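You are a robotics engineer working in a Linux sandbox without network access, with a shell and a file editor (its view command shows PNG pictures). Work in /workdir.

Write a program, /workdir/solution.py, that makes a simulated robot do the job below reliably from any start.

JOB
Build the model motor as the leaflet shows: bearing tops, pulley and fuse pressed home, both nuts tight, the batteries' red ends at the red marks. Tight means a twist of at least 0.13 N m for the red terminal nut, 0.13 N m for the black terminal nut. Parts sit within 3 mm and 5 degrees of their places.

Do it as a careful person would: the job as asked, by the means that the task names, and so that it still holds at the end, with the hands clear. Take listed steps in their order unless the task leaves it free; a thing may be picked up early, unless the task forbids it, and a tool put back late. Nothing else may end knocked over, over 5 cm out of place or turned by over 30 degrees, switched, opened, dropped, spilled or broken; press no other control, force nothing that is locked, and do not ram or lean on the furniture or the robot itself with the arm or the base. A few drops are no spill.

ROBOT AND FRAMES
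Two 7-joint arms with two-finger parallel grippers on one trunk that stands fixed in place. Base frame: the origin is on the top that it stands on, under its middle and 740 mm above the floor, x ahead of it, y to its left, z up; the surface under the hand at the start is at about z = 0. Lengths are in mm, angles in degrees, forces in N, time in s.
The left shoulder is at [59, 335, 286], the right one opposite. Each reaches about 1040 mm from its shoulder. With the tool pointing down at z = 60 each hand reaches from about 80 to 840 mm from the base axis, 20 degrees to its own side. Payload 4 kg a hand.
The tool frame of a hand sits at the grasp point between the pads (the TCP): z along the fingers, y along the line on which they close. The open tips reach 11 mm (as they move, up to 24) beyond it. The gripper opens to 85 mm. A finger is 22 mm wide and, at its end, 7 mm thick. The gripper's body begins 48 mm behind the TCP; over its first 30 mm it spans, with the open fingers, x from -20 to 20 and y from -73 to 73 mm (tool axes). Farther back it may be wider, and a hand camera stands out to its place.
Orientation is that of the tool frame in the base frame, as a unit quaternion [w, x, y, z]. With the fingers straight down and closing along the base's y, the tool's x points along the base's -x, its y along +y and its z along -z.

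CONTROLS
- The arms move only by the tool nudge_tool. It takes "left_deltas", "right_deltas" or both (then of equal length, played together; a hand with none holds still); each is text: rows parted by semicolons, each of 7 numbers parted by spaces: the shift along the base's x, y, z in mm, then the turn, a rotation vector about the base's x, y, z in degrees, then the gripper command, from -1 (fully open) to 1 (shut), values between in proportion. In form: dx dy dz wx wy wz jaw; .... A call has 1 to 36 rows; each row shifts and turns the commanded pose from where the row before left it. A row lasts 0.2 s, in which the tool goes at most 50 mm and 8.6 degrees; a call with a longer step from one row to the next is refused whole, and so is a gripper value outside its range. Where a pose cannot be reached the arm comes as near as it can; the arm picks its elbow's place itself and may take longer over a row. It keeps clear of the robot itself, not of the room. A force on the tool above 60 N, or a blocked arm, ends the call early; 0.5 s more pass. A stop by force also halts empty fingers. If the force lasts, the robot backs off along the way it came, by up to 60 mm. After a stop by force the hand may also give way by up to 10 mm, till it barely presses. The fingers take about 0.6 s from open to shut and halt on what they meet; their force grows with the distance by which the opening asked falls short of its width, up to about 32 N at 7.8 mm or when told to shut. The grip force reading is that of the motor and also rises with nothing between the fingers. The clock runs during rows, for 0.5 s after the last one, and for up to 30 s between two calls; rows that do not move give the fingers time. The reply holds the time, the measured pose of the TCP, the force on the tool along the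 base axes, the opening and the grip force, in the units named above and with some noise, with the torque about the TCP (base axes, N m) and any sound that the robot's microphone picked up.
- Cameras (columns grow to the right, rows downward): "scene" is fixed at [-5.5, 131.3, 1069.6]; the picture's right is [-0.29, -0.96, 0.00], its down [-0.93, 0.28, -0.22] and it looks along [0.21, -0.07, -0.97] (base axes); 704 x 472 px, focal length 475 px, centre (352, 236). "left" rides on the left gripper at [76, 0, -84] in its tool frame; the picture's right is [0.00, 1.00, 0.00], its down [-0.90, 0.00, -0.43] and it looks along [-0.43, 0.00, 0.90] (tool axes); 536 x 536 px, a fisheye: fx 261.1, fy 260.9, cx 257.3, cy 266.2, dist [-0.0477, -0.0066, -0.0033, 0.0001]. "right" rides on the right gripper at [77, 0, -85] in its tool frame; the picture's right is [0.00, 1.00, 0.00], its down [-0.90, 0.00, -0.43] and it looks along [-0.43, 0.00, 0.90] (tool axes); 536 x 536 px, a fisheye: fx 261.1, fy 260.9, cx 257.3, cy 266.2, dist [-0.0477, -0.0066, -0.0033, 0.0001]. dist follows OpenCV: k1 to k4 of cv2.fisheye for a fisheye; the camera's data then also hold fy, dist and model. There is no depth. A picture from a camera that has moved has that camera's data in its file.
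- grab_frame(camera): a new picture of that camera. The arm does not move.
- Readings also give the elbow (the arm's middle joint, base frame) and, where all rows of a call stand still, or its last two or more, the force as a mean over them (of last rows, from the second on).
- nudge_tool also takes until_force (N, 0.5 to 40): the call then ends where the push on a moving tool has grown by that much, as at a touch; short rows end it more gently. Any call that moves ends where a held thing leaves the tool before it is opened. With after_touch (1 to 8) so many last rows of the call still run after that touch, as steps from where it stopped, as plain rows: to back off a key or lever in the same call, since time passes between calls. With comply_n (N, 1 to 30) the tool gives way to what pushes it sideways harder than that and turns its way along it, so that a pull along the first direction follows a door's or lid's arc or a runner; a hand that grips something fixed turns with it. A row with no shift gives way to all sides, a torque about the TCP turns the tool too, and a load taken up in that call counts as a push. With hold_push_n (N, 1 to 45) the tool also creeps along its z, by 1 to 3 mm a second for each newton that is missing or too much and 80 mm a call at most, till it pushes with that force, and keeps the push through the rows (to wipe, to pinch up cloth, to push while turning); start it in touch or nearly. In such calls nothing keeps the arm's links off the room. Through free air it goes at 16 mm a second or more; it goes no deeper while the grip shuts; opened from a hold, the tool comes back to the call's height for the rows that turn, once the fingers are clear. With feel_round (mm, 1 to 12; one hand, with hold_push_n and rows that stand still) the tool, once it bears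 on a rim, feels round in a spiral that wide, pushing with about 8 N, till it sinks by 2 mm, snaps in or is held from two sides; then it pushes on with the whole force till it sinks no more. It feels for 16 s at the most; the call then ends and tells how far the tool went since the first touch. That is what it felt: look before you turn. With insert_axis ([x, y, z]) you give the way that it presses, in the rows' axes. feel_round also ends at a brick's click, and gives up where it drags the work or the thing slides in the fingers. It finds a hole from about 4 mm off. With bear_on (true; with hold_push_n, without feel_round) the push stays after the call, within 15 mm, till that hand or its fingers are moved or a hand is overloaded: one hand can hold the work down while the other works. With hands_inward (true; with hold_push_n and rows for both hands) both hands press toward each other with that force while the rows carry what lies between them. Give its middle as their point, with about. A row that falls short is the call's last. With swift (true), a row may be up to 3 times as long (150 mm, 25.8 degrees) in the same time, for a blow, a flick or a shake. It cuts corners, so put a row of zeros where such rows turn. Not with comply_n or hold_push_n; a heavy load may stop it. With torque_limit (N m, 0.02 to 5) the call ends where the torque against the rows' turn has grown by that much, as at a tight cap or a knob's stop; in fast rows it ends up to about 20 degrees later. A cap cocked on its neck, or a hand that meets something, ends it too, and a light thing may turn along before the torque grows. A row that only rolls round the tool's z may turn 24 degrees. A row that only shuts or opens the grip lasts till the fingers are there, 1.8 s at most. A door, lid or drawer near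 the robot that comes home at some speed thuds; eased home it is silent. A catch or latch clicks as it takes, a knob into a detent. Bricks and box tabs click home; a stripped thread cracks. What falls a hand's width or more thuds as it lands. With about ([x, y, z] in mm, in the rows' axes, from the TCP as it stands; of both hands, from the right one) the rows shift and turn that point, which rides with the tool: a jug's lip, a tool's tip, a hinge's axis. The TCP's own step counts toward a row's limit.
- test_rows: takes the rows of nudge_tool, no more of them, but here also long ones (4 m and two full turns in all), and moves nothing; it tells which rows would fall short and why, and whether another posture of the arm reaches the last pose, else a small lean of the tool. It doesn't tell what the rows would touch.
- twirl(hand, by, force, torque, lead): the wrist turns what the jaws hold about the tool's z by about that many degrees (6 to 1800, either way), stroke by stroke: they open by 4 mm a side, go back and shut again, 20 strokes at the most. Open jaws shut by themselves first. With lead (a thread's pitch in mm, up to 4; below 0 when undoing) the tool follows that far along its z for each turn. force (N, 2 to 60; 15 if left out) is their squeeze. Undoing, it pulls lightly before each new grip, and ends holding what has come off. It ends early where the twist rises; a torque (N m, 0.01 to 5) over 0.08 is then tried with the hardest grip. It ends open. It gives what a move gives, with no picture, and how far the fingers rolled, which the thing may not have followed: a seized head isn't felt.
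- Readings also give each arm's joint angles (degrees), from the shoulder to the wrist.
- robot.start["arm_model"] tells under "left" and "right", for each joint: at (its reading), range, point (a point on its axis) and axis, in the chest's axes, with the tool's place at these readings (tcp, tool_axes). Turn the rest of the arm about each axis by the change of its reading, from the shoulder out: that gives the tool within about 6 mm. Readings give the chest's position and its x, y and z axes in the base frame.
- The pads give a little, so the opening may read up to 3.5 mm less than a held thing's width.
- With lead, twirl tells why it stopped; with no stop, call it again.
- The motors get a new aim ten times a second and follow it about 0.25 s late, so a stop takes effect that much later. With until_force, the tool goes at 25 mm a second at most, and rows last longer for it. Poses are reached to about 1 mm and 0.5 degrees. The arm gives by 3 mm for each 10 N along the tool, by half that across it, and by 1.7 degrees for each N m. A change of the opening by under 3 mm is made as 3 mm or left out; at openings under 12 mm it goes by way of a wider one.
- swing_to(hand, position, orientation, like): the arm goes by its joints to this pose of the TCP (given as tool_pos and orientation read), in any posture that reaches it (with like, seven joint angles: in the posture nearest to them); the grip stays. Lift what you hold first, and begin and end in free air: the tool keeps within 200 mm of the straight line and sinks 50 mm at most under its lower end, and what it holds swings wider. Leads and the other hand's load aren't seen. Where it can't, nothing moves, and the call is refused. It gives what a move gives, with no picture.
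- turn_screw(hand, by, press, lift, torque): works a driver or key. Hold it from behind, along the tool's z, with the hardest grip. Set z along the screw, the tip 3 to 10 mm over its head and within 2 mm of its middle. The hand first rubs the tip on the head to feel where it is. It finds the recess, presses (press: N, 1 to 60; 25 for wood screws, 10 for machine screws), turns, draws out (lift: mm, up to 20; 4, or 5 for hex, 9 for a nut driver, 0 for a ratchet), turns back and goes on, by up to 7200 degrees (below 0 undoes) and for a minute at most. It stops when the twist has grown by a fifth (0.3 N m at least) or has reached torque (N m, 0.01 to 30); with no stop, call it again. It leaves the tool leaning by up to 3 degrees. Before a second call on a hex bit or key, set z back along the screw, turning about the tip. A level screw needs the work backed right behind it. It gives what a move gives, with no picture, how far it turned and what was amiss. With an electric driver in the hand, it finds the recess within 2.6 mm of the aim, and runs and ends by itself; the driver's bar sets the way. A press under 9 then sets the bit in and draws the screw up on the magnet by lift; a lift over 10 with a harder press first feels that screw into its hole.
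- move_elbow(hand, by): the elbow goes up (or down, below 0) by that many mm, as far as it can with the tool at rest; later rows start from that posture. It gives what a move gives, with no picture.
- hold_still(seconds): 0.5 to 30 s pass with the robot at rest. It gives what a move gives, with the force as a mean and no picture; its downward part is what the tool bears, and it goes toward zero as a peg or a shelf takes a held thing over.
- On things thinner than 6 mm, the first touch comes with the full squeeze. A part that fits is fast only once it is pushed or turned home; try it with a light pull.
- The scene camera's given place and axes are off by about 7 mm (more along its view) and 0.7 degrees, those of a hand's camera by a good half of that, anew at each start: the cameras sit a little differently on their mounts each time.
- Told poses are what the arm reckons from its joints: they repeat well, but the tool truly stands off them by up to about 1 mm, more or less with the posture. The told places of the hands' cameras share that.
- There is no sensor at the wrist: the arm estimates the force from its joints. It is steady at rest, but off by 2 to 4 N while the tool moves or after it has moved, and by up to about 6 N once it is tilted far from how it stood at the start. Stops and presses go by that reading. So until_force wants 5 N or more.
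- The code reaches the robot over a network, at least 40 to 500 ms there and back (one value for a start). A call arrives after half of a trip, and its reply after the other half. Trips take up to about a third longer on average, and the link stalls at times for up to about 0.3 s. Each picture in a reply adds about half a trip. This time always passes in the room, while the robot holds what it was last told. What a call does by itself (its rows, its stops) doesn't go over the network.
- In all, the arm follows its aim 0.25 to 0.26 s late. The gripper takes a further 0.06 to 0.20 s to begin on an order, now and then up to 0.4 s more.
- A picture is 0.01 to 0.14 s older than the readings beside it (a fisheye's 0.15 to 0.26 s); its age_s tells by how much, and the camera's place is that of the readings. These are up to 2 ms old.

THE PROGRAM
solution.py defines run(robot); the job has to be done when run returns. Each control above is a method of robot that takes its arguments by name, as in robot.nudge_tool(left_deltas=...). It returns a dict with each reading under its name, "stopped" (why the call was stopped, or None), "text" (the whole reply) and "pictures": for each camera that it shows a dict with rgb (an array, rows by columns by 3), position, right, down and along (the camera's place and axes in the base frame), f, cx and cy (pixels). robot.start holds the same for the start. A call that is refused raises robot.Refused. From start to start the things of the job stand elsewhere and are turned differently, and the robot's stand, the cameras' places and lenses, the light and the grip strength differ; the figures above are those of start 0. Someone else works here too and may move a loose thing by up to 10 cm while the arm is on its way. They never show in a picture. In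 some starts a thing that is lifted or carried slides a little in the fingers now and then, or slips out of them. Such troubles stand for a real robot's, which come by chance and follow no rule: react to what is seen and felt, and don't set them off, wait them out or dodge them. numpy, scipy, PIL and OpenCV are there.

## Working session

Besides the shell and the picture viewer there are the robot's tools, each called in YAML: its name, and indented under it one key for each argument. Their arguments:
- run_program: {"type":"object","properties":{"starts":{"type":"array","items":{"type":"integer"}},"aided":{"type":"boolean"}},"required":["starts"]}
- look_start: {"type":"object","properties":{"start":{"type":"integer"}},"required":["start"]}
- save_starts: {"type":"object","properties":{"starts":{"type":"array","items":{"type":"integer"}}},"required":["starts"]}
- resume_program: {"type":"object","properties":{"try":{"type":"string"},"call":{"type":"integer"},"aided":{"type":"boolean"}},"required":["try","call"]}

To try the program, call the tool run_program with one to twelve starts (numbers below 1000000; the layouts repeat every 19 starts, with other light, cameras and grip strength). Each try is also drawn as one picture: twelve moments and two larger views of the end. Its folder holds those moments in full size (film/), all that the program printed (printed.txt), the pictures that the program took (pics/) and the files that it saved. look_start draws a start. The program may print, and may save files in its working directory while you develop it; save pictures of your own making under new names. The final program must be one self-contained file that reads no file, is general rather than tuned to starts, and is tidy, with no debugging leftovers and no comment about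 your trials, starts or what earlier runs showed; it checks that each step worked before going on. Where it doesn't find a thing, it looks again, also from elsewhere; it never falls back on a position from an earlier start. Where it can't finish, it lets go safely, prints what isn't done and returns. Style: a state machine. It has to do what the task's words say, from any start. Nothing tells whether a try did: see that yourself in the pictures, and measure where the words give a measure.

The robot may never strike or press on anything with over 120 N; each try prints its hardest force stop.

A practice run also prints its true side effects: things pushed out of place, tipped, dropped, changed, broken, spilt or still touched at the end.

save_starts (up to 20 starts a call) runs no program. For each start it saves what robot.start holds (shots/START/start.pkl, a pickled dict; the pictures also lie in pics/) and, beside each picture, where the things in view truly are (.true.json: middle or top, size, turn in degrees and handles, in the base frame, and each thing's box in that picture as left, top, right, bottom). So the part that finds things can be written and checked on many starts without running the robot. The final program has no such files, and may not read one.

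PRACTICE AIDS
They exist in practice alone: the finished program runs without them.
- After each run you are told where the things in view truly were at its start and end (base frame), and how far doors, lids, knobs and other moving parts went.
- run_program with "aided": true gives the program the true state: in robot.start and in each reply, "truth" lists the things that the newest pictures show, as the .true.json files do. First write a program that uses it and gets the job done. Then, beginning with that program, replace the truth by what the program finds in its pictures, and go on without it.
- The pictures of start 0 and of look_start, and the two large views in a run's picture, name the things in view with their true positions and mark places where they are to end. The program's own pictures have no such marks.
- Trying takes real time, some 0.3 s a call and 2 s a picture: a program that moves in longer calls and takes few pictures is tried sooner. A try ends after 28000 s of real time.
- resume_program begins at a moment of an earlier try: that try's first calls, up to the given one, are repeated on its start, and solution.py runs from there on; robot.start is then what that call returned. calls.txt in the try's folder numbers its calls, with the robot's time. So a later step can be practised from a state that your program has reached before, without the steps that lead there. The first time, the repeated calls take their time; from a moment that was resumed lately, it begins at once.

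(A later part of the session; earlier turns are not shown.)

run_program:
  starts: [160,161,162,163,164,165,166,168,169,170,171,174]

```text
start 160: the program ran to its end; ended at 2655 s after 1052 calls; force stops 0; side effects: none; picture: runs/056_start160/film.png
truly, at the start (base frame, mm): motor base middle [302.0, -133.0, 34.0], turned -11.0 degrees; steel yoke middle [433.0, 78.0, 28.0], turned -90.0 degrees; red magnet middle [431.0, 154.0, 20.0], turned 44.0 degrees; blue magnet middle [380.0, 212.0, 20.0], turned 110.0 degrees; bearing post middle [310.0, 17.0, 27.0], turned 112.0 degrees; bearing post middle [338.0, -246.0, 12.0], turned -127.0 degrees; wound armature middle [443.0, -382.0, 29.0], turned -97.0 degrees; brush holder middle [283.0, -310.0, 29.0], turned -90.0 degrees; brush holder middle [308.0, -447.0, 29.0], turned 72.0 degrees; fat green battery middle [275.0, 175.0, 18.0], turned -90.0 degrees; fat green battery middle [100.0, 77.0, 13.0], turned -163.0 degrees; bearing top middle [369.0, 162.0, 11.0], turned -4.0 degrees; bearing top middle [381.0, -336.0, 11.0], turned 67.0 degrees; orange pulley middle [375.0, -435.0, 12.0], turned -90.0 degrees; red terminal nut middle [288.0, -405.0, 12.0], turned 11.0 degrees; black terminal nut middle [244.0, -467.0, 12.0], turned -160.0 degrees
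truly, at the end (base frame, mm): motor base middle [302.0, -133.0, 34.0], turned -12.0 degrees; steel yoke middle [284.0, -103.0, 37.0], turned 168.0 degrees; red magnet middle [290.0, -75.0, 58.0], turned 168.0 degrees; blue magnet middle [279.0, -130.0, 58.0], turned 168.0 degrees; bearing post middle [247.0, -95.0, 41.0], turned 168.0 degrees; bearing post middle [368.0, -120.0, 41.0], turned 168.0 degrees; wound armature middle [315.0, -109.0, 58.0], turned -14.0 degrees; brush holder middle [344.0, -88.0, 38.0], turned -12.0 degrees; brush holder middle [334.0, -140.0, 38.0], turned 168.0 degrees; fat green battery middle [227.0, -170.0, 27.0], turned -12.0 degrees; fat green battery middle [287.0, -184.0, 27.0], turned -12.0 degrees; bearing top middle [247.0, -95.0, 68.0], turned 168.0 degrees; bearing top middle [368.0, -120.0, 67.0], turned -12.0 degrees; orange pulley middle [386.0, -124.0, 58.0], turned -102.0 degrees; red terminal nut middle [346.0, -79.0, 69.0], turned 23.0 degrees; black terminal nut middle [331.0, -149.0, 69.0], turned -114.0 degrees
The motor is built.

start 161: the program ran to its end; ended at 2431 s after 984 calls; force stops 0; side effects: none; picture: runs/056_start161/film.png
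truly, at the start (base frame, mm): motor base middle [327.0, 15.0, 34.0], turned -99.0 degrees; steel yoke middle [433.0, 228.0, 28.0], turned -90.0 degrees; red magnet middle [288.0, 384.0, 20.0], turned 155.0 degrees; blue magnet middle [505.0, 317.0, 15.0], turned 81.0 degrees; bearing post middle [305.0, 269.0, 31.0], turned -21.0 degrees; bearing post middle [347.0, -160.0, 32.0], turned -90.0 degrees; wound armature middle [443.0, -232.0, 29.0], turned -98.0 degrees; brush holder middle [304.0, -281.0, 29.0], turned 129.0 degrees; brush holder middle [283.0, -215.0, 29.0], turned -90.0 degrees; fat green battery middle [275.0, 325.0, 18.0], turned -90.0 degrees; fat green battery middle [250.0, 286.0, 18.0], turned -179.0 degrees; bearing top middle [382.0, 282.0, 11.0], turned 129.0 degrees; bearing top middle [349.0, -229.0, 11.0], turned 71.0 degrees; orange pulley middle [375.0, -285.0, 12.0], turned -90.0 degrees; red terminal nut middle [296.0, -352.0, 9.0], turned -148.0 degrees; black terminal nut middle [242.0, -315.0, 12.0], turned 43.0 degrees
truly, at the end (base frame, mm): motor base middle [327.0, 14.0, 34.0], turned -99.0 degrees; steel yoke middle [357.0, 33.0, 37.0], turned 81.0 degrees; red magnet middle [384.0, 29.0, 58.0], turned 81.0 degrees; blue magnet middle [329.0, 38.0, 58.0], turned -99.0 degrees; bearing post middle [343.0, -51.0, 41.0], turned 81.0 degrees; bearing post middle [362.0, 71.0, 41.0], turned -99.0 degrees; wound armature middle [351.0, 3.0, 58.0], turned -98.0 degrees; brush holder middle [374.0, -26.0, 38.0], turned -99.0 degrees; brush holder middle [322.0, -18.0, 38.0], turned 81.0 degrees; fat green battery middle [275.0, 28.0, 27.0], turned -99.0 degrees; fat green battery middle [288.0, 89.0, 27.0], turned -99.0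 degrees; bearing top middle [362.0, 71.0, 68.0], turned 81.0 degrees; bearing top middle [343.0, -51.0, 68.0], turned -99.0 degrees; orange pulley middle [340.0, -68.0, 58.0], turned 171.0 degrees; red terminal nut middle [383.0, -28.0, 69.0], turned -156.0 degrees; black terminal nut middle [312.0, -16.0, 69.0], turned -10.0 degrees
pulley: the part is not where it was
The motor is built.

start 162: the program ran to its end; ended at 2477 s after 1002 calls; force stops 0; side effects: none; picture: runs/056_start162/film.png
truly, at the start (base frame, mm): motor base middle [333.0, 44.0, 34.0], turned -99.0 degrees; steel yoke middle [435.0, 218.0, 28.0], turned 96.0 degrees; red magnet middle [338.0, 250.0, 20.0], turned 71.0 degrees; blue magnet middle [314.0, 293.0, 20.0], turned 153.0 degrees; bearing post middle [486.0, 342.0, 31.0], turned -3.0 degrees; bearing post middle [315.0, -105.0, 26.0], turned -103.0 degrees; wound armature middle [443.0, -232.0, 29.0], turned -96.0 degrees; brush holder middle [283.0, -160.0, 29.0], turned -90.0 degrees; brush holder middle [283.0, -215.0, 29.0], turned -90.0 degrees; fat green battery middle [157.0, 209.0, 13.0], turned 38.0 degrees; fat green battery middle [275.0, 238.0, 18.0], turned -90.0 degrees; bearing top middle [361.0, 305.0, 11.0], turned -96.0 degrees; bearing top middle [347.0, -212.0, 11.0], turned -90.0 degrees; orange pulley middle [383.0, -317.0, 12.0], turned -68.0 degrees; red terminal nut middle [328.0, -265.0, 12.0], turned -170.0 degrees; black terminal nut middle [230.0, -304.0, 12.0], turned -134.0 degrees
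truly, at the end (base frame, mm): motor base middle [324.0, 47.0, 34.0], turned -102.0 degrees; steel yoke middle [354.0, 65.0, 37.0], turned -102.0 degrees; red magnet middle [382.0, 59.0, 58.0], turned -102.0 degrees; blue magnet middle [327.0, 70.0, 58.0], turned 78.0 degrees; bearing post middle [336.0, -19.0, 41.0], turned 78.0 degrees; bearing post middle [362.0, 102.0, 41.0], turned 78.0 degrees; wound armature middle [348.0, 35.0, 58.0], turned -12.0 degrees; brush holder middle [368.0, 5.0, 38.0], turned -104.0 degrees; brush holder middle [316.0, 15.0, 38.0], turned 78.0 degrees; fat green battery middle [275.0, 64.0, 27.0], turned -103.0 degrees; fat green battery middle [287.0, 125.0, 27.0], turned -102.0 degrees; bearing top middle [362.0, 102.0, 68.0], turned -102.0 degrees; bearing top middle [336.0, -19.0, 67.0], turned -102.0 degrees; orange pulley middle [332.0, -36.0, 58.0], turned 168.0 degrees; red terminal nut middle [378.0, 3.0, 69.0], turned -123.0 degrees; black terminal nut middle [307.0, 18.0, 69.0], turned 110.0 degrees
armature: the right arm was stopped in row 3 (right hand): the held thing left the tool; the commanded pose is now the measured one
front bearing top: the part would not go in
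The motor is built.

start 163: the program ran to its end; ended at 2363 s after 986 calls; force stops 0; side effects: none; picture: runs/056_start163/film.png
truly, at the start (base frame, mm): motor base middle [222.0, -18.0, 34.0], turned -62.0 degrees; steel yoke middle [376.0, 190.0, 28.0], turned -89.0 degrees; red magnet middle [321.0, 324.0, 20.0], turned -93.0 degrees; blue magnet middle [319.0, 201.0, 20.0], turned -89.0 degrees; bearing post middle [456.0, 244.0, 26.0], turned -177.0 degrees; bearing post middle [344.0, -255.0, 31.0], turned 25.0 degrees; wound armature middle [393.0, -282.0, 29.0], turned -97.0 degrees; brush holder middle [233.0, -210.0, 29.0], turned -90.0 degrees; brush holder middle [234.0, -265.0, 29.0], turned -90.0 degrees; fat green battery middle [204.0, 334.0, 18.0], turned -141.0 degrees; bearing top middle [296.0, 259.0, 11.0], turned -179.0 degrees; bearing top middle [276.0, -307.0, 11.0], turned -11.0 degrees; orange pulley middle [325.0, -323.0, 12.0], turned -44.0 degrees; red terminal nut middle [257.0, -356.0, 12.0], turned -1.0 degrees; black terminal nut middle [232.0, -400.0, 9.0], turned 12.0 degrees; yellow fuse middle [284.0, 334.0, 8.0], turned 98.0 degrees
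truly, at the end (base frame, mm): motor base middle [222.0, -18.0, 34.0], turned -63.0 degrees; steel yoke middle [234.0, 15.0, 37.0], turned 118.0 degrees; red magnet middle [259.0, 28.0, 58.0], turned -62.0 degrees; blue magnet middle [210.0, 2.0, 58.0], turned 118.0 degrees; bearing post middle [273.0, -61.0, 41.0], turned -63.0 degrees; bearing post middle [217.0, 49.0, 41.0], turned -63.0 degrees; wound armature middle [248.0, -13.0, 58.0], turned -68.0 degrees; brush holder middle [283.0, -22.0, 38.0], turned -65.0 degrees; brush holder middle [236.0, -47.0, 38.0], turned 117.0 degrees; fat green battery middle [145.0, 18.0, 27.0], turned -63.0 degrees; fat green battery middle [175.0, -36.0, 27.0], turned -63.0 degrees; bearing top middle [217.0, 49.0, 68.0], turned -62.0 degrees; bearing top middle [273.0, -61.0, 68.0], turned -63.0 degrees; orange pulley middle [281.0, -78.0, 58.0], turned -153.0 degrees; red terminal nut middle [292.0, -18.0, 69.0], turned -72.0 degrees; black terminal nut middle [228.0, -51.0, 69.0], turned 6.0 degrees
rear post: the fingers did not close on the part
black nut: the fingers did not close on the part
The motor is built.

start 164: the program ran to its end; ended at 2210 s after 943 calls; force stops 0; side effects: none; picture: runs/056_start164/film.png
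truly, at the start (base frame, mm): motor base middle [281.0, 60.0, 34.0], turned 14.0 degrees; steel yoke middle [444.0, 279.0, 28.0], turned -3.0 degrees; red magnet middle [397.0, 429.0, 20.0], turned 64.0 degrees; blue magnet middle [313.0, 278.0, 20.0], turned -39.0 degrees; bearing post middle [382.0, 291.0, 31.0], turned -36.0 degrees; bearing post middle [390.0, -113.0, 31.0], turned 8.0 degrees; wound armature middle [443.0, -182.0, 29.0], turned -96.0 degrees; brush holder middle [446.0, -51.0, 8.0], turned -125.0 degrees; brush holder middle [283.0, -165.0, 29.0], turned -90.0 degrees; fat green battery middle [246.0, 360.0, 18.0], turned -92.0 degrees; fat green battery middle [153.0, 425.0, 13.0], turned 113.0 degrees; bearing top middle [318.0, 372.0, 11.0], turned 179.0 degrees; bearing top middle [374.0, -174.0, 11.0], turned -93.0 degrees; orange pulley middle [361.0, -269.0, 12.0], turned -106.0 degrees; red terminal nut middle [310.0, -225.0, 12.0], turned -90.0 degrees; black terminal nut middle [168.0, -197.0, 7.0], turned 69.0 degrees
truly, at the end (base frame, mm): motor base middle [280.0, 62.0, 34.0], turned 14.0 degrees; steel yoke middle [250.0, 81.0, 37.0], turned -165.0 degrees; red magnet middle [243.0, 108.0, 58.0], turned -165.0 degrees; blue magnet middle [257.0, 54.0, 58.0], turned 15.0 degrees; bearing post middle [333.0, 102.0, 41.0], turned 14.0 degrees; bearing post middle [213.0, 72.0, 41.0], turned -166.0 degrees; wound armature middle [280.0, 88.0, 58.0], turned 12.0 degrees; brush holder middle [310.0, 69.0, 38.0], turned -166.0 degrees; brush holder middle [297.0, 120.0, 38.0], turned 14.0 degrees; fat green battery middle [226.0, -5.0, 27.0], turned 15.0 degrees; fat green battery middle [288.0, 9.0, 27.0], turned 14.0 degrees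; bearing top middle [333.0, 102.0, 68.0], turned -166.0 degrees; bearing top middle [213.0, 72.0, 68.0], turned 14.0 degrees; orange pulley middle [351.0, 106.0, 58.0], turned -76.0 degrees; red terminal nut middle [295.0, 129.0, 69.0], turned -147.0 degrees; black terminal nut middle [313.0, 60.0, 69.0], turned 5.0 degrees
The motor is built.

start 165: the program ran to its end; ended at 3247 s after 1198 calls; force stops 0; side effects: pressed on wallx- with the arm or base; picture: runs/056_start165/film.png
truly, at the start (base frame, mm): motor base middle [283.0, -87.0, 34.0], turned -88.0 degrees; steel yoke middle [433.0, 128.0, 28.0], turned -90.0 degrees; red magnet middle [324.0, 259.0, 20.0], turned 100.0 degrees; blue magnet middle [342.0, 208.0, 20.0], turned -14.0 degrees; bearing post middle [416.0, 181.0, 31.0], turned -166.0 degrees; bearing post middle [393.0, -344.0, 31.0], turned -65.0 degrees; wound armature middle [443.0, -332.0, 29.0], turned -137.0 degrees; brush holder middle [284.0, -260.0, 29.0], turned -90.0 degrees; brush holder middle [284.0, -315.0, 29.0], turned -90.0 degrees; fat green battery middle [53.0, 240.0, 13.0], turned 157.0 degrees; fat green battery middle [275.0, 138.0, 18.0], turned -90.0 degrees; bearing top middle [312.0, 159.0, 11.0], turned 3.0 degrees; bearing top middle [347.0, -312.0, 11.0], turned -90.0 degrees; orange pulley middle [348.0, -388.0, 12.0], turned -99.0 degrees; red terminal nut middle [323.0, -522.0, 9.0], turned -89.0 degrees; black terminal nut middle [204.0, -450.0, 7.0], turned 158.0 degrees
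truly, at the end (base frame, mm): motor base middle [281.0, -88.0, 34.0], turned -88.0 degrees; steel yoke middle [306.0, -63.0, 37.0], turned 92.0 degrees; red magnet middle [334.0, -62.0, 58.0], turned -88.0 degrees; blue magnet middle [279.0, -65.0, 58.0], turned 92.0 degrees; bearing post middle [304.0, -25.0, 41.0], turned -88.0 degrees; bearing post middle [309.0, -149.0, 41.0], turned -88.0 degrees; wound armature middle [307.0, -93.0, 58.0], turned -88.0 degrees; brush holder middle [334.0, -118.0, 38.0], turned -86.0 degrees; brush holder middle [282.0, -120.0, 38.0], turned 90.0 degrees; fat green battery middle [230.0, -84.0, 27.0], turned -88.0 degrees; fat green battery middle [226.0, -21.0, 27.0], turned -88.0 degrees; bearing top middle [304.0, -25.0, 68.0], turned 92.0 degrees; bearing top middle [309.0, -149.0, 68.0], turned -88.0 degrees; orange pulley middle [309.0, -166.0, 58.0], turned 2.0 degrees; red terminal nut middle [344.0, -118.0, 69.0], turned 174.0 degrees; black terminal nut middle [272.0, -120.0, 69.0], turned -169.0 degrees
black side brush holder: the left arm was stopped (left hand): the held thing left the tool; the commanded pose is now the measured one
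black side brush holder: the part is not where it was
fuse: there is no way to take the part
front battery: the right arm was stopped (right hand): the arm was blocked (upper arm on something outside); the commanded pose is now the measured one
The motor is built.

start 166: the program ran to its end; ended at 2880 s after 1084 calls; force stops 0; side effects: none; picture: runs/056_start166/film.png
truly, at the start (base frame, mm): motor base middle [279.0, -8.0, 34.0], turned -14.0 degrees; steel yoke middle [392.0, 183.0, 28.0], turned -33.0 degrees; red magnet middle [405.0, 265.0, 20.0], turned -90.0 degrees; blue magnet middle [429.0, 323.0, 20.0], turned -117.0 degrees; bearing post middle [322.0, 242.0, 31.0], turned 114.0 degrees; bearing post middle [331.0, -202.0, 31.0], turned -68.0 degrees; wound armature middle [393.0, -282.0, 29.0], turned -97.0 degrees; brush holder middle [233.0, -210.0, 29.0], turned -90.0 degrees; brush holder middle [361.0, -398.0, 24.0], turned 115.0 degrees; fat green battery middle [14.0, 193.0, 13.0], turned 26.0 degrees; fat green battery middle [59.0, 126.0, 13.0], turned 174.0 degrees; bearing top middle [261.0, 209.0, 11.0], turned 173.0 degrees; bearing top middle [297.0, -262.0, 11.0], turned -90.0 degrees; orange pulley middle [325.0, -335.0, 12.0], turned -90.0 degrees; red terminal nut middle [243.0, -360.0, 12.0], turned 156.0 degrees; black terminal nut middle [195.0, -309.0, 12.0], turned -67.0 degrees
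truly, at the end (base frame, mm): motor base middle [280.0, -8.0, 34.0], turned -14.0 degrees; steel yoke middle [263.0, 23.0, 37.0], turned 166.0 degrees; red magnet middle [270.0, 50.0, 58.0], turned 166.0 degrees; blue magnet middle [256.0, -4.0, 58.0], turned -14.0 degrees; bearing post middle [226.0, 33.0, 41.0], turned -14.0 degrees; bearing post middle [346.0, 2.0, 41.0], turned 166.0 degrees; wound armature middle [293.0, 15.0, 58.0], turned -13.0 degrees; brush holder middle [324.0, 35.0, 38.0], turned -14.0 degrees; brush holder middle [311.0, -16.0, 38.0], turned 166.0 degrees; fat green battery middle [14.0, 193.0, 13.0], turned 26.0 degrees; fat green battery middle [59.0, 126.0, 13.0], turned 174.0 degrees; bearing top middle [226.0, 33.0, 68.0], turned -15.0 degrees; bearing top middle [346.0, 2.0, 68.0], turned -14.0 degrees; orange pulley middle [363.0, -3.0, 58.0], turned -104.0 degrees; red terminal nut middle [326.0, 44.0, 69.0], turned -103.0 degrees; black terminal nut middle [308.0, -26.0, 69.0], turned -55.0 degrees
yoke: the part is not where it was
black side brush holder: the right arm was stopped (right hand): the held thing left the tool; the commanded pose is now the measured one
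fuse: the left arm was stopped (left hand): the held thing left the tool; the commanded pose is now the measured one
fuse: the left arm was stopped (left hand): the held thing left the tool; the commanded pose is now the measured one
fuse: there is no way to take the part
fuse: there is no way to take the part
fuse: there is no way to take the part
fuse: there is no way to take the part
fuse: there is no way to take the part
fuse: there is no way to take the part
fuse: there is no way to take the part
fuse: there is no way to take the part
Not done: fuse, rear battery, front battery

start 168: the program ran to its end; ended at 2432 s after 1181 calls; force stops 0; side effects: none; picture: runs/056_start168/film.png
truly, at the start (base frame, mm): motor base middle [288.0, -87.0, 34.0], turned -157.0 degrees; steel yoke middle [433.0, 128.0, 28.0], turned -90.0 degrees; red magnet middle [417.0, 68.0, 15.0], turned -154.0 degrees; blue magnet middle [474.0, 234.0, 20.0], turned 149.0 degrees; bearing post middle [436.0, 280.0, 31.0], turned 120.0 degrees; bearing post middle [371.0, -325.0, 31.0], turned -148.0 degrees; wound armature middle [443.0, -332.0, 29.0], turned -98.0 degrees; brush holder middle [283.0, -260.0, 29.0], turned -90.0 degrees; brush holder middle [283.0, -315.0, 29.0], turned -90.0 degrees; fat green battery middle [101.0, 191.0, 13.0], turned -107.0 degrees; fat green battery middle [170.0, 83.0, 13.0], turned 72.0 degrees; bearing top middle [358.0, 158.0, 11.0], turned -31.0 degrees; bearing top middle [337.0, -339.0, 11.0], turned -2.0 degrees; orange pulley middle [389.0, -408.0, 12.0], turned 44.0 degrees; red terminal nut middle [340.0, -410.0, 12.0], turned -138.0 degrees; black terminal nut middle [236.0, -368.0, 12.0], turned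 117.0 degrees
truly, at the end (base frame, mm): motor base middle [287.0, -86.0, 34.0], turned -157.0 degrees; steel yoke middle [319.0, -100.0, 37.0], turned 23.0 degrees; red magnet middle [330.0, -126.0, 58.0], turned 23.0 degrees; blue magnet middle [441.0, 0.0, 15.0], turned 0.0 degrees; bearing post middle [436.0, 280.0, 31.0], turned 120.0 degrees; bearing post middle [89.0, -232.0, 7.0], turned -162.0 degrees; wound armature middle [443.0, -332.0, 29.0], turned -97.0 degrees; brush holder middle [283.0, -260.0, 29.0], turned -90.0 degrees; brush holder middle [283.0, -315.0, 29.0], turned -90.0 degrees; fat green battery middle [101.0, 191.0, 13.0], turned -107.0 degrees; fat green battery middle [170.0, 83.0, 13.0], turned 72.0 degrees; bearing top middle [358.0, 158.0, 11.0], turned -31.0 degrees; bearing top middle [337.0, -339.0, 11.0], turned -2.0 degrees; orange pulley middle [389.0, -408.0, 12.0], turned 44.0 degrees; red terminal nut middle [340.0, -410.0, 12.0], turned -138.0 degrees; black terminal nut middle [236.0, -368.0, 12.0], turned 117.0 degrees
blue magnet: the fingers did not close on the part
blue magnet: the fingers did not close on the part
blue magnet: the part would not go in
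blue magnet: the fingers did not close on the part
blue magnet: the part is not in its seat
blue magnet: the part would not go in
blue magnet: the left arm fell 19 mm short
blue magnet: no grasp is good enough
blue magnet: no grasp is good enough
blue magnet: no grasp is good enough
Not done: blue magnet, rear post, front post, armature, rear bearing top, front bearing top, pulley, red side brush holder, black side brush holder, red nut, black nut, fuse, rear battery, front battery

start 169: the program ran to its end; ended at 2113 s after 893 calls; force stops 0; side effects: none; picture: runs/056_start169/film.png
truly, at the start (base frame, mm): motor base middle [218.0, 9.0, 34.0], turned 4.0 degrees; steel yoke middle [383.0, 178.0, 28.0], turned -90.0 degrees; red magnet middle [400.0, 221.0, 20.0], turned -7.0 degrees; blue magnet middle [281.0, 309.0, 20.0], turned 92.0 degrees; bearing post middle [242.0, 331.0, 31.0], turned 100.0 degrees; bearing post middle [313.0, -105.0, 16.0], turned 25.0 degrees; wound armature middle [393.0, -282.0, 29.0], turned -98.0 degrees; brush holder middle [253.0, -364.0, 29.0], turned -107.0 degrees; brush holder middle [233.0, -265.0, 29.0], turned -90.0 degrees; fat green battery middle [191.0, 175.0, 18.0], turned -74.0 degrees; fat green battery middle [72.0, 189.0, 13.0], turned -57.0 degrees; bearing top middle [254.0, 174.0, 11.0], turned 39.0 degrees; bearing top middle [334.0, -272.0, 11.0], turned -159.0 degrees; orange pulley middle [311.0, -367.0, 12.0], turned -95.0 degrees; red terminal nut middle [286.0, -325.0, 12.0], turned 88.0 degrees; black terminal nut middle [197.0, -299.0, 12.0], turned -23.0 degrees
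truly, at the end (base frame, mm): motor base middle [219.0, 19.0, 34.0], turned 8.0 degrees; steel yoke middle [192.0, 41.0, 37.0], turned -172.0 degrees; red magnet middle [188.0, 68.0, 58.0], turned -171.0 degrees; blue magnet middle [196.0, 13.0, 58.0], turned -172.0 degrees; bearing post middle [154.0, 35.0, 41.0], turned -171.0 degrees; bearing post middle [276.0, 54.0, 41.0], turned -171.0 degrees; wound armature middle [223.0, 46.0, 58.0], turned 6.0 degrees; brush holder middle [251.0, 23.0, 38.0], turned -172.0 degrees; brush holder middle [243.0, 75.0, 38.0], turned 8.0 degrees; fat green battery middle [162.0, -42.0, 27.0], turned 9.0 degrees; fat green battery middle [221.0, -32.0, 27.0], turned 9.0 degrees; bearing top middle [154.0, 35.0, 68.0], turned -171.0 degrees; bearing top middle [276.0, 54.0, 68.0], turned -171.0 degrees; orange pulley middle [294.0, 56.0, 58.0], turned -82.0 degrees; red terminal nut middle [241.0, 85.0, 69.0], turned -149.0 degrees; black terminal nut middle [252.0, 13.0, 69.0], turned 66.0 degrees
The motor is built.

start 170: the program ran to its end; ended at 2538 s after 1091 calls; force stops 0; side effects: none; picture: runs/056_start170/film.png
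truly, at the start (base frame, mm): motor base middle [266.0, 45.0, 34.0], turned 155.0 degrees; steel yoke middle [435.0, 242.0, 28.0], turned 66.0 degrees; red magnet middle [395.0, 381.0, 20.0], turned 43.0 degrees; blue magnet middle [313.0, 355.0, 20.0], turned -31.0 degrees; bearing post middle [467.0, 345.0, 31.0], turned 95.0 degrees; bearing post middle [392.0, -152.0, 31.0], turned -45.0 degrees; wound armature middle [443.0, -232.0, 29.0], turned -90.0 degrees; brush holder middle [283.0, -160.0, 29.0], turned -90.0 degrees; brush holder middle [295.0, -295.0, 29.0], turned 110.0 degrees; fat green battery middle [123.0, 226.0, 13.0], turned 29.0 degrees; fat green battery middle [257.0, 283.0, 18.0], turned -17.0 degrees; bearing top middle [347.0, 273.0, 11.0], turned -90.0 degrees; bearing top middle [347.0, -212.0, 11.0], turned -90.0 degrees; orange pulley middle [375.0, -285.0, 12.0], turned -90.0 degrees; red terminal nut middle [294.0, -379.0, 9.0], turned -24.0 degrees; black terminal nut middle [58.0, -244.0, 7.0], turned -150.0 degrees
truly, at the end (base frame, mm): motor base middle [263.0, 47.0, 34.0], turned 154.0 degrees; steel yoke middle [273.0, 13.0, 37.0], turned 154.0 degrees; red magnet middle [261.0, -12.0, 58.0], turned -26.0 degrees; blue magnet middle [285.0, 38.0, 58.0], turned -26.0 degrees; bearing post middle [196.0, 50.0, 41.0], turned -26.0 degrees; bearing post middle [307.0, -4.0, 41.0], turned -26.0 degrees; wound armature middle [245.0, 27.0, 58.0], turned 165.0 degrees; brush holder middle [234.0, 61.0, 38.0], turned -26.0 degrees; brush holder middle [211.0, 13.0, 38.0], turned 152.0 degrees; fat green battery middle [292.0, 91.0, 27.0], turned 154.0 degrees; fat green battery middle [346.0, 65.0, 27.0], turned 154.0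 degrees; bearing top middle [196.0, 50.0, 68.0], turned -26.0 degrees; bearing top middle [307.0, -4.0, 68.0], turned -26.0 degrees; orange pulley middle [180.0, 58.0, 58.0], turned -116.0 degrees; red terminal nut middle [207.0, 5.0, 69.0], turned -69.0 degrees; black terminal nut middle [238.0, 70.0, 69.0], turned -175.0 degrees
The motor is built.

start 171: the program ran to its end; ended at 2755 s after 1065 calls; force stops 0; side effects: none; picture: runs/056_start171/film.png
truly, at the start (base frame, mm): motor base middle [277.0, 32.0, 34.0], turned -24.0 degrees; steel yoke middle [440.0, 236.0, 28.0], turned 170.0 degrees; red magnet middle [365.0, 331.0, 20.0], turned -158.0 degrees; blue magnet middle [319.0, 303.0, 20.0], turned -94.0 degrees; bearing post middle [404.0, 378.0, 31.0], turned 50.0 degrees; bearing post middle [384.0, -174.0, 31.0], turned 109.0 degrees; wound armature middle [443.0, -232.0, 29.0], turned -98.0 degrees; brush holder middle [283.0, -160.0, 29.0], turned -90.0 degrees; brush holder middle [388.0, -380.0, 9.0], turned -9.0 degrees; fat green battery middle [127.0, 194.0, 13.0], turned -99.0 degrees; fat green battery middle [264.0, 236.0, 18.0], turned -92.0 degrees; bearing top middle [359.0, 275.0, 11.0], turned 49.0 degrees; bearing top middle [372.0, -219.0, 11.0], turned -152.0 degrees; orange pulley middle [375.0, -285.0, 12.0], turned -90.0 degrees; red terminal nut middle [313.0, -364.0, 9.0], turned 10.0 degrees; black terminal nut middle [186.0, -280.0, 9.0], turned -27.0 degrees
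truly, at the end (base frame, mm): motor base middle [276.0, 35.0, 34.0], turned -23.0 degrees; steel yoke middle [265.0, 69.0, 37.0], turned -23.0 degrees; red magnet middle [276.0, 94.0, 58.0], turned 157.0 degrees; blue magnet middle [254.0, 43.0, 58.0], turned -23.0 degrees; bearing post middle [344.0, 34.0, 41.0], turned -24.0 degrees; bearing post middle [230.0, 84.0, 41.0], turned 157.0 degrees; wound armature middle [294.0, 56.0, 58.0], turned -28.0 degrees; brush holder middle [327.0, 70.0, 38.0], turned -24.0 degrees; brush holder middle [306.0, 22.0, 38.0], turned 157.0 degrees; fat green battery middle [250.0, -12.0, 27.0], turned -23.0 degrees; fat green battery middle [194.0, 14.0, 27.0], turned -23.0 degrees; bearing top middle [344.0, 34.0, 68.0], turned 157.0 degrees; bearing top middle [230.0, 84.0, 68.0], turned -23.0 degrees; orange pulley middle [360.0, 27.0, 58.0], turned -114.0 degrees; red terminal nut middle [330.0, 79.0, 69.0], turned 2.0 degrees; black terminal nut middle [302.0, 13.0, 69.0], turned 128.0 degrees
The motor is built.

start 174: the program ran to its end; ended at 2966 s after 1347 calls; force stops 0; side effects: none; picture: runs/056_start174/film.png
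truly, at the start (base frame, mm): motor base middle [336.0, -259.0, 34.0], turned -10.0 degrees; steel yoke middle [433.0, -72.0, 28.0], turned -90.0 degrees; red magnet middle [462.0, -14.0, 20.0], turned 11.0 degrees; blue magnet middle [471.0, 77.0, 20.0], turned -151.0 degrees; bearing post middle [292.0, -8.0, 31.0], turned -81.0 degrees; bearing post middle [385.0, -396.0, 26.0], turned -67.0 degrees; wound armature middle [443.0, -532.0, 29.0], turned -97.0 degrees; brush holder middle [283.0, -460.0, 29.0], turned -90.0 degrees; brush holder middle [283.0, -515.0, 29.0], turned -90.0 degrees; fat green battery middle [127.0, -105.0, 13.0], turned -71.0 degrees; fat green battery middle [275.0, -62.0, 18.0], turned -90.0 degrees; bearing top middle [314.0, -64.0, 11.0], turned 19.0 degrees; bearing top middle [374.0, -540.0, 11.0], turned -134.0 degrees; orange pulley middle [363.0, -617.0, 12.0], turned -23.0 degrees; red terminal nut middle [310.0, -575.0, 12.0], turned -90.0 degrees; black terminal nut middle [91.0, -570.0, 7.0], turned -168.0 degrees
truly, at the end (base frame, mm): motor base middle [334.0, -259.0, 34.0], turned -9.0 degrees; steel yoke middle [314.0, -230.0, 37.0], turned 170.0 degrees; red magnet middle [319.0, -203.0, 58.0], turned -10.0 degrees; blue magnet middle [310.0, -257.0, 58.0], turned 170.0 degrees; bearing post middle [277.0, -224.0, 41.0], turned -9.0 degrees; bearing post middle [399.0, -244.0, 41.0], turned -9.0 degrees; wound armature middle [344.0, -235.0, 58.0], turned -18.0 degrees; brush holder middle [365.0, -265.0, 38.0], turned 171.0 degrees; brush holder middle [374.0, -213.0, 38.0], turned -9.0 degrees; fat green battery middle [259.0, -300.0, 27.0], turned -10.0 degrees; fat green battery middle [321.0, -311.0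, 27.0], turned -9.0 degrees; bearing top middle [277.0, -224.0, 68.0], turned -9.0 degrees; bearing top middle [399.0, -244.0, 68.0], turned 171.0 degrees; orange pulley middle [416.0, -247.0, 58.0], turned -100.0 degrees; red terminal nut middle [376.0, -203.0, 69.0], turned -98.0 degrees; black terminal nut middle [364.0, -274.0, 69.0], turned -11.0 degrees
front post: the part is not in its seat
front post: the part is not in its seat
front post: the part has not been found
pulley: the part is not where it was
pulley: the right arm was stopped in row 4 (right hand): the held thing left the tool; the commanded pose is now the measured one
pulley: the fingers did not close on the part
The motor is built.
```

```bash
cd /workdir; for s in 160 161 162 163 164 165 166 168 169 170 171 174; do echo -n "$s "; tail -1 runs/056_start$s/log.txt | cut -c1-30; stat -c '%y' runs/056_start$s/log.txt | cut -c12-19; done | paste - -; ./sl 056_start168 'blue magnet' 'inhand|colour|steady|search|stock|first|stop|base' | cut -c1-190 | head -150
```

```text
160 [1051 1886s] == finish front b	08:00:50
161 [981 1856s] == finish front ba	08:00:20
162 [1001 1858s] == finish front b	08:00:21
163 [985 1872s] == finish front ba	08:00:47
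164 [942 1634s] == finish front ba	07:56:48
165 [1197 3058s] == finish front b	08:20:48
166 [1081 5985s] == finish fuse	09:09:34
168 [1179 1582s] == finish blue ma	07:55:46
169 [891 1510s] == finish front ba	07:54:46
170 [1089 2031s] == finish front b	08:03:38
171 [1064 2207s] == finish front b	08:06:36
174 [1344 2006s] == finish front b	08:03:02
287 check red magnet [(0.67, 0.5), (0.63, 3.8), (0.74, 4.1), (0.61, 4.3)] [-0.2 0.3 0. ]
293 refind (0.6, ([ 366.6, -322.9, 40.2]), ([ 7.6, 10.3]), 22.8)
293 plan right 2.71 10.0 24 [51, 38] [-8.5 0. 37.7] STAGE
301 refind (0.5, ([ 367.7, -323.2, 38.9]), ([3. , 4.5]), 21.1)
301 == pick blue magnet
305 closed 14.1 10.0 [-0.8 0.3 -0.6]
307 TROUBLE the fingers did not close on the part
429 refind (0.48, ([ 366.5, -327.7, 20. ]), ([35.6, 89.5]), 4.9)
429 plan right 1.1 34.0 48 [7, 8] [ 0. 6.6 39.4] 
437 refind (0.48, ([ 366.3, -326.8, 25.9]), ([25.6, 89.6]), 8.7)
437 plan right 2.8 10.0 24 [37, 52] [-14.6 0. 39.4] STAGE
442 refind (0.52, ([ 366.6, -326.6, 25.7]), ([0.6, 1.6]), 8.4)
442 == pick blue magnet
446 closed 14.3 10.0 [-0.3 -0.5 -0.6]
448 TROUBLE the fingers did not close on the part
564 refind (0.64, ([ 365.4, -324.8, 25.1]), ([19.8, 88. ]), 9.9)
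564 plan right 1.17 34.0 48 [8, 8] [ 0. 6.4 41.3] 
570 refind (0.54, ([ 364.7, -326.2, 15.9]), ([10.9, 1.4]), 0.6)
570 plan right 1.73 34.0 48 [8, 7] [ 0. -5.8 45.6] 
575 refind (0.52, ([ 365.1, -325.9, 17.6]), ([2.7, 0.9]), 2.6)
575 == pick blue magnet
579 closed 31.9 34.0 [ 0.4 0.6 -0.2]
581 grasp 0.49 [-1.03 -0.26 -0.01]
586 hold 0.49 0.37 0.36 0.22 -0.1
589 hold 0.47 0.44 0.21 0.19 0.0
590 lined [ 0.83 0.2 -0.66]
593 hold 0.25 0.19 0.20 0.1
593 short 3.6 of 9.3 [ 0.06 -0.56]
596 hold 0.24 0.20 0.19 0.38 7.7
596 short -5.2 of 9.3 [-1.57 3.51]
597 TROUBLE the part would not go in
598 == set_down blue magnet
601 hold 0.53 0.27 0.26 0.25 -0.1
603 set -4.23
611 refind (0.61, ([441.2, 2.6, 15.1]), ([2.9, 0.2]), 0.1)
611 plan left 0.79 10.0 24 [0, 0] [ 0. 0. 45.1] 
617 refind (0.57, ([440.2, 2.4, 17. ]), ([2.6, 2.6]), 1.5)
617 == pick blue magnet
621 closed 14.1 10.0 [-0.2 0.2 -0.1]
623 TROUBLE the fingers did not close on the part
746 refind (0.61, ([442.6, 0.5, 13.9]), ([2.7, 0.2]), -1.1)
746 plan right 0.83 34.0 48 [0, 0] [ 0. 8.4 37.9] 
753 refind (0.47, ([440.6, -1.1, 11.9]), ([4., 2.]), -3.4)
753 == pick blue magnet
757 closed 31.9 34.0 [ 0.3 -0.5 -0.5]
759 grasp 0.14 [-1.36 0. -0.01]
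764 hold 0.03 0.24 0.24 0.06 0.11 0.15 0.17 3.6
767 hold 0.04 0.28 0.27 0.26 0.03 0.02 0.01 3.8
768 lined [ 0.75 0.16 -0.67]
771 hold 0.01 0.03 0.01 0.05 0.02 7.1
771 short 8.7 of 9.3 [ 0.31 -0.14]
772 short -0.4 of 9.3 [-1.24 3.21]
774 == verify blue magnet
782 check blue magnet [(0.33, 1.8), (0.36, 2.8), (0.36, 6.8), (0.39, 4.1), (0.37, 6.3), (0.35, 7.4), (0.34, 8.6)] [ 0.9 -1.1 -0. ]
788 check blue magnet [(0.24, 1.3), (0.33, 4.5), (0.31, 3.0), (0.39, 6.0), (0.33, 6.1), (0.36, 6.2), (0.31, 4.7)] [ 2.6 -1.8 3.8]
788 TROUBLE the part is not in its seat
814 refind (0.86, ([474.3, 233.9, 19. ]), ([ 4.9, 11.9]), 3.7)
814 plan left 1.55 34.0 48 [0, 0] [ 0. 0. 39.8] 
820 refind (0.85, ([474.2, 233.7, 20. ]), ([0.2, 0.4]), 4.9)
820 == pick blue magnet
824 closed 34.1 34.0 [-0.1 0.3 -0.3]
826 grasp 0.69 [-0.06 -0.12 0. ]
831 hold 0.61 0.47 0.17 0.20 0.18 0.14 0.21 0.1
835 hold 0.32 0.00 0.00 0.00 0.00 0.00 0.00 0.1
836 lined [0.69 0.46 0.52]
839 hold 0.00 0.00 0.00 0.0
839 short 3.3 of 9.3 [-0.08 0.07]
842 hold 0.35 0.00 0.01 0.00 0.01 0.02 0.31 0.32 0.18 0.02 0.03 0.22 0.21 0.04 -0.3
842 short -26.6 of 9.3 [ 5.57 -15.6 ]
843 TROUBLE the part would not go in
844 == set_down blue magnet
847 hold 0.01 0.33 0.31 0.17 0.19 0.20 0.17 4.1
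849 set -4.27
869 refind (0.75, ([ 151.2, -213.3, 4.7]), ([25.4, 86.6]), -1.4)
869 plan right 3.91 34.0 48 [45, 45] [ 0. 20.8 8.3] STAGE
877 refind (0.86, ([ 151.2, -213.3, 4.7]), ([1.1, 3.5]), -1.4)
877 == pick blue magnet
881 closed 34.1 34.0 [-0.3 -0. 0.1]
883 grasp 0.77 [-0.35 0. 0. ]
884 == set_down blue magnet
889 hold 0.93 0.25 0.13 0.16 0.10 0.10 0.09 -0.1
891 set 2.68
909 refind (0.92, ([438.8, -2.9, 15.5]), ([2.1, 0.4]), 0.5)
909 plan left 0.5 10.0 24 [8, 8] [-2.4 0. 33.1] STAGE
916 refind (0.91, ([438.8, -2.8, 15.5]), ([0.4, 0.6]), 0.4)
916 == pick blue magnet
920 closed 9.9 10.0 [-0.4 0.8 0.6]
922 grasp 0.66 [-1.53 -0.16 0. ]
923 == set_down blue magnet
927 hold 0.68 0.54 0.50 0.49 0.47 0.46 0.49 -0.1
929 TROUBLE the left arm fell 19 mm short
931 == set_down blue magnet
934 hold 0.43 0.42 0.41 0.35 0.33 0.34 0.35 0.0
936 set -1.71
958 refind (0.87, ([ 141.1, -217.1, 15.2]), ([0.7, 0.8]), -0.1)
958 plan left 0.5 10.0 24 [8, 7] [ 2.4 0. -3.1] STAGE
965 refind (0.87, ([ 141.1, -217.1, 15.2]), ([0.3, 0.8]), -0.1)
965 == pick blue magnet
969 closed 9.9 10.0 [ 0.3 0. -0.3]
971 grasp 0.55 [-0.34 -0.21 -0. ]
972 == set_down blue magnet
976 hold 0.73 0.55 0.52 0.52 0.49 0.44 0.41 0.2
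978 set -0.15
996 refind (0.93, ([440.3, -1.7, 15.1]), ([1., 1.]), 0.0)
996 plan left 0.5 10.0 24 [7, 8] [ 2.4 0. 33.1] STAGE
1002 refind (0.93, ([440.3, -1.7, 15.1]), ([0.1, 0.3]), 0.0)
1002 == pick blue magnet
1006 closed 9.9 10.0 [ 0.3 0.1 -0.9]
1008 grasp 0.69 [-0.77 -0.41 0. ]
1009 == set_down blue magnet
1013 hold 0.60 0.44 0.41 0.37 0.34 0.37 0.34 -0.1
1015 set 0.03
1034 refind (0.85, ([ 142.2, -217. , 15.5]), ([0.9, 0.7]), 0.3)
1034 plan left 0.5 10.0 24 [8, 8] [-2.4 0. 33.1] STAGE
1041 refind (0.85, ([ 142.2, -217. , 15.5]), ([0.5, 0.7]), 0.3)
1041 == pick blue magnet
1045 closed 9.9 10.0 [ 1. 0.1 -0.1]
1047 grasp 0.51 [ 0.11 -0.2 -0. ]
1048 == set_down blue magnet
1052 hold 0.72 0.55 0.52 0.50 0.48 0.44 0.42 0.1
1054 set 0.22
1072 refind (0.94, ([440. , -0.9, 15.5]), ([0.8, 0.2]), 0.5)
1072 plan left 0.5 10.0 24 [8, 8] [-2.4 0. 33.1] STAGE
1078 refind (0.94, ([440. , -0.9, 15.5]), ([0.5, 0.3]), 0.5)
1078 == pick blue magnet
1082 closed 9.9 10.0 [-1.4 -0.2 0.2]
1084 grasp 0.69 [-0.41 -0.27 0.01]
1085 == set_down blue magnet
1089 hold 0.66 0.51 0.49 0.46 0.42 0.42 0.36 -0.1
1091 set 0.09
1111 refind (0.85, ([ 141. , -217.3, 15.2]), ([0.6, 0.7]), -0.0)
1111 plan left 0.5 10.0 24 [8, 8] [-2.4 0. 33.1] STAGE
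1118 refind (0.85, ([ 141. , -217.3, 15.2]), ([0.3, 0.7]), -0.0)
1118 == pick blue magnet
1122 closed 9.9 10.0 [-0.5 0.4 -0.3]
1124 grasp 0.56 [-0.09 -0.11 -0. ]
1125 == set_down blue magnet
1129 hold 0.75 0.59 0.56 0.53 0.49 0.45 0.43 0.0
1131 set -0.19
1149 refind (0.93, ([440.4, -0.8, 15.6]), ([1.4, 0.5]), 0.5)
1149 TROUBLE no grasp is good enough
1164 refind (0.92, ([440.6, -1. , 15.1]), ([0.4, 0.7]), -0.1)
1164 TROUBLE no grasp is good enough
1179 refind (0.89, ([440.6, -0.8, 15.3]), ([0.3, 0.5]), 0.3)
1179 TROUBLE no grasp is good enough
1179 == finish blue magnet
```

```bash
cd /workdir && ./sl 056_start166 'fuse' 'inhand|colour|steady|search|stock|first|stop |base' | cut -c1-190 | head -80;  ./sl 056_start165 'front battery' 'inhand|colour|steady|search|stock|first|stop |base' | cut -c1-190 | head -40
```

```text
839 check black nut [(0.54, 0.0), (0.61, 1.9), (0.61, 2.1), (0.66, 2.8), (0.56, 1.9), (0.48, 6.7), (0.54, 1.2)] [ 0. 0. -0.]
843 refind (0.87, ([312.2, 336.9, 8.3]), ([2.6, 7.1]), 5.2)
843 plan left 4.65 18.8 33 [60, 30] [ 0. -19.5 21.8] STAGE
850 refind (0.83, ([312.2, 337.4, 9.3]), ([1.8, 9. ]), 4.6)
850 == pick fuse
854 touched [-1.1 -0.3 0.3] 7.77 5.20
856 closed 18.9 18.8 [-0.5 -0.4 -0.1]
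858 grasp 0.65 [-0.5 0. -0.01]
859 == set_down fuse
864 hold 0.78 0.18 0.10 0.19 -0.3
866 set 0.79
874 refind (0.85, ([ 128.5, -113.6, 4.9]), ([ 5. , 89.3]), 1.7)
874 plan left 2.06 18.8 33 [0, 0] [ 0. 22.5 6.1] STAGE
880 refind (1.0, ([ 128.6, -113.6, 3.4]), ([0.4, 0.7]), 0.3)
880 == pick fuse
884 touched [ 0.3 -0.1 2.6] 7.12 -0.50
886 closed 18.9 18.8 [ 0.2 -0.1 1.7]
888 grasp 0.78 [-0.37 0.11 -0. ]
889 == set_down fuse
891 HEARD thud
891 TROUBLE the left arm was stopped (left hand): the held thing left the tool; the commanded pose is now the measured one
922 refind (0.86, ([ 387.6, -120.7, 3.2]), ([0.8, 3.4]), -0.0)
922 plan left 2.13 18.8 33 [0, 0] [ -0. -22.4 2.8] STAGE
928 refind (0.84, ([ 387.6, -120.7, 3.1]), ([0.1, 1. ]), -0.1)
928 == pick fuse
932 touched [-0.9 -0. 2.5] 7.15 -0.57
934 closed 19.5 18.79 [-0.6 0.2 0.8]
936 grasp 0.83 [-0.49 0.1 -0. ]
937 == set_down fuse
939 HEARD thud
939 TROUBLE the left arm was stopped (left hand): the held thing left the tool; the commanded pose is now the measured one
969 refind (0.83, ([472. , -98.8, 3.2]), ([0.7, 2. ]), -0.1)
969 TROUBLE there is no way to take the part
985 refind (0.81, ([472.2, -98.6, 3.3]), ([0.5, 2.1]), -0.1)
985 TROUBLE there is no way to take the part
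1001 refind (0.83, ([472. , -98.7, 3.3]), ([0.3, 1.5]), -0.0)
1001 TROUBLE there is no way to take the part
1017 refind (0.84, ([472.2, -98.7, 3.1]), ([0.2, 1.8]), -0.3)
1017 TROUBLE there is no way to take the part
1033 refind (0.83, ([472. , -98.9, 3.3]), ([0.4, 1.9]), -0.1)
1033 TROUBLE there is no way to take the part
1049 refind (0.79, ([472.2, -98.8, 3.4]), ([0.4, 2.4]), -0.2)
1049 TROUBLE there is no way to take the part
1065 refind (0.82, ([472.1, -98.8, 3.4]), ([0.3, 2.2]), -0.1)
1065 TROUBLE there is no way to take the part
1081 refind (0.82, ([472.1, -98.8, 3.1]), ([0.2, 1.5]), -0.2)
1081 TROUBLE there is no way to take the part
1081 == finish fuse
1114 check rear battery [(0.51, 1.3), (0.77, 2.0), (0.77, 1.9), (0.75, 2.6), (0.53, 2.6), (0.55, 2.3)] [-1. -0.3 -1. ]
1118 refind (0.76, ([ 52.3, 240.2, 12.2]), ([1.5, 1.8]), -0.9)
1118 plan right 5.19 26.0 40 [53, 52] [-21. 0. 12.9] STAGE
1125 refind (0.77, ([ 51.7, 239.8, 13.1]), ([0.4, 0.4]), 0.1)
1125 == pick front battery
1129 closed 25.5 26.0 [ 0.8 0.4 -0.4]
1131 grasp 0.74 [-0.37 0.09 0.01]
1132 == set_down front battery
1135 TROUBLE the right arm was stopped (right hand): the arm was blocked (upper arm on something outside); the commanded pose is now the measured one
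1135 == set_down front battery
1138 hold 0.78 0.80 0.79 0.37 0.22 0.18 0.14 0.0
1140 set -0.12
1149 refind (0.93, ([138.2, 65.4, 13.3]), ([0.6, 0.4]), 0.3)
1149 plan right 3.08 26.0 40 [0, 4] [-0. 0. 20.9] 
1155 refind (0.9, ([138.2, 65.4, 13.6]), ([0.7, 0.1]), 0.6)
1155 == pick front battery
1159 closed 25.5 26.0 [ 0.5 -0.1 -0.4]
1161 grasp 0.77 [0.52 0.15 0.02]
1166 hold 0.71 0.71 0.23 0.25 0.1
1169 hold 0.77 0.77 0.18 0.15 0.1
1170 lined [ 0.96 0.19 -0.37]
1171 short 2.3 of 8.4 [0.4 0.53]
1173 == verify front battery
1184 check front battery [(0.75, 1.2), (0.81, 1.6), (0.81, 1.6), (0.8, 1.7), (0.69, 5.2), (0.81, 1.7), (0.61, 1.0)] [-0.2 1.1 -0.1]
1184 == inspect None
1197 check yoke [(0.65, 0.3), (0.65, 0.5), (0.62, 1.0), (0.53, 3.9), (0.62, 2.2), (0.58, 1.4), (0.58, 0.4)] [ 0.2 0.1 -0. ]
1197 check red magnet [(0.81, 0.4), (0.82, 0.8), (0.8, 0.9), (0.77, 1.3), (0.64, 2.8), (0.79, 1.1), (0.8, 0.9)] [ 0.3 -0.3 0.1]
1197 check blue magnet [(0.72, 0.4), (0.73, 0.6), (0.71, 0.7), (0.69, 1.3), (0.67, 3.0), (0.68, 2.4), (0.71, 2.9)] [0.3 0.3 0.2]
1197 check rear post [(0.71, 0.4), (0.74, 1.1), (0.71, 1.4), (0.81, 1.6), (0.57, 4.6), (0.69, 1.3), (0.59, 1.1)] [ 0.1 -0.2 0. ]
1197 check front post [(0.57, 0.4), (0.57, 1.2), (0.54, 1.9), (0.46, 7.5), (0.63, 3.7), (0.61, 1.1), (0.53, 1.3)] [-0.1 -0.2 0.1]
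1197 check armature [(0.67, 0.8), (0.67, 1.0), (0.67, 1.0), (0.36, 12.7), (0.62, 1.3), (0.51, 2.1), (0.67, 1.0)] [-0.5 -0.4 0.3]
1197 check rear bearing top [(0.9, 0.2), (0.9, 0.4), (0.83, 0.6), (0.86, 1.0), (0.83, 1.4), (0.82, 0.7), (0.82, 0.7)] [ 0. -0.4 0.1]
1197 check front bearing top [(0.93, 0.4), (0.94, 0.7), (0.88, 0.8), (0.87, 1.2), (0.89, 0.9), (0.88, 0.9), (0.88, 0.6)] [-0.2 -0.4 0.2]
1197 check pulley [(0.74, 0.6), (0.75, 0.8), (0.67, 0.8), (0.23, 12.9), (0.73, 0.8), (0.7, 0.7), (0.7, 0.7)] [ 0. -0.6 0.2]
1197 check red side brush holder [(0.77, 0.9), (0.78, 1.1), (0.82, 1.3), (0.75, 2.2), (0.73, 1.4), (0.75, 1.2), (0.8, 1.4)] [ 0. -0.3 0.2]
1197 check black side brush holder [(0.71, 0.9), (0.73, 1.3), (0.75, 1.4), (0.68, 1.7), (0.63, 4.9), (0.67, 2.3), (0.54, 2.6)] [-0.1 -0.1 0.1]
1197 check red nut [(0.87, 0.4), (0.87, 0.4), (0.87, 0.4), (0.82, 0.7), (0.84, 0.8), (0.87, 0.5), (0.86, 0.6)] [-0.2 -0.3 -0.1]
1197 check black nut [(0.69, 0.3), (0.68, 0.5), (0.69, 0.4), (0.65, 0.9), (0.66, 1.7), (0.7, 0.8), (0.65, 1.0)] [-0.2 -0.2 -0.1]
1197 check fuse [(0.7, 0.5), (0.72, 1.2), (0.66, 1.6), (0.64, 2.0), (0.61, 2.6), (0.7, 3.1), (0.68, 2.8)] [-0.5 0. -0. ]
1197 check rear battery [(0.73, 1.2), (0.72, 1.9), (0.69, 2.0), (0.7, 2.3), (0.69, 1.6), (0.74, 1.7), (0.69, 2.2)] [-1. -0.3 -0. ]
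```

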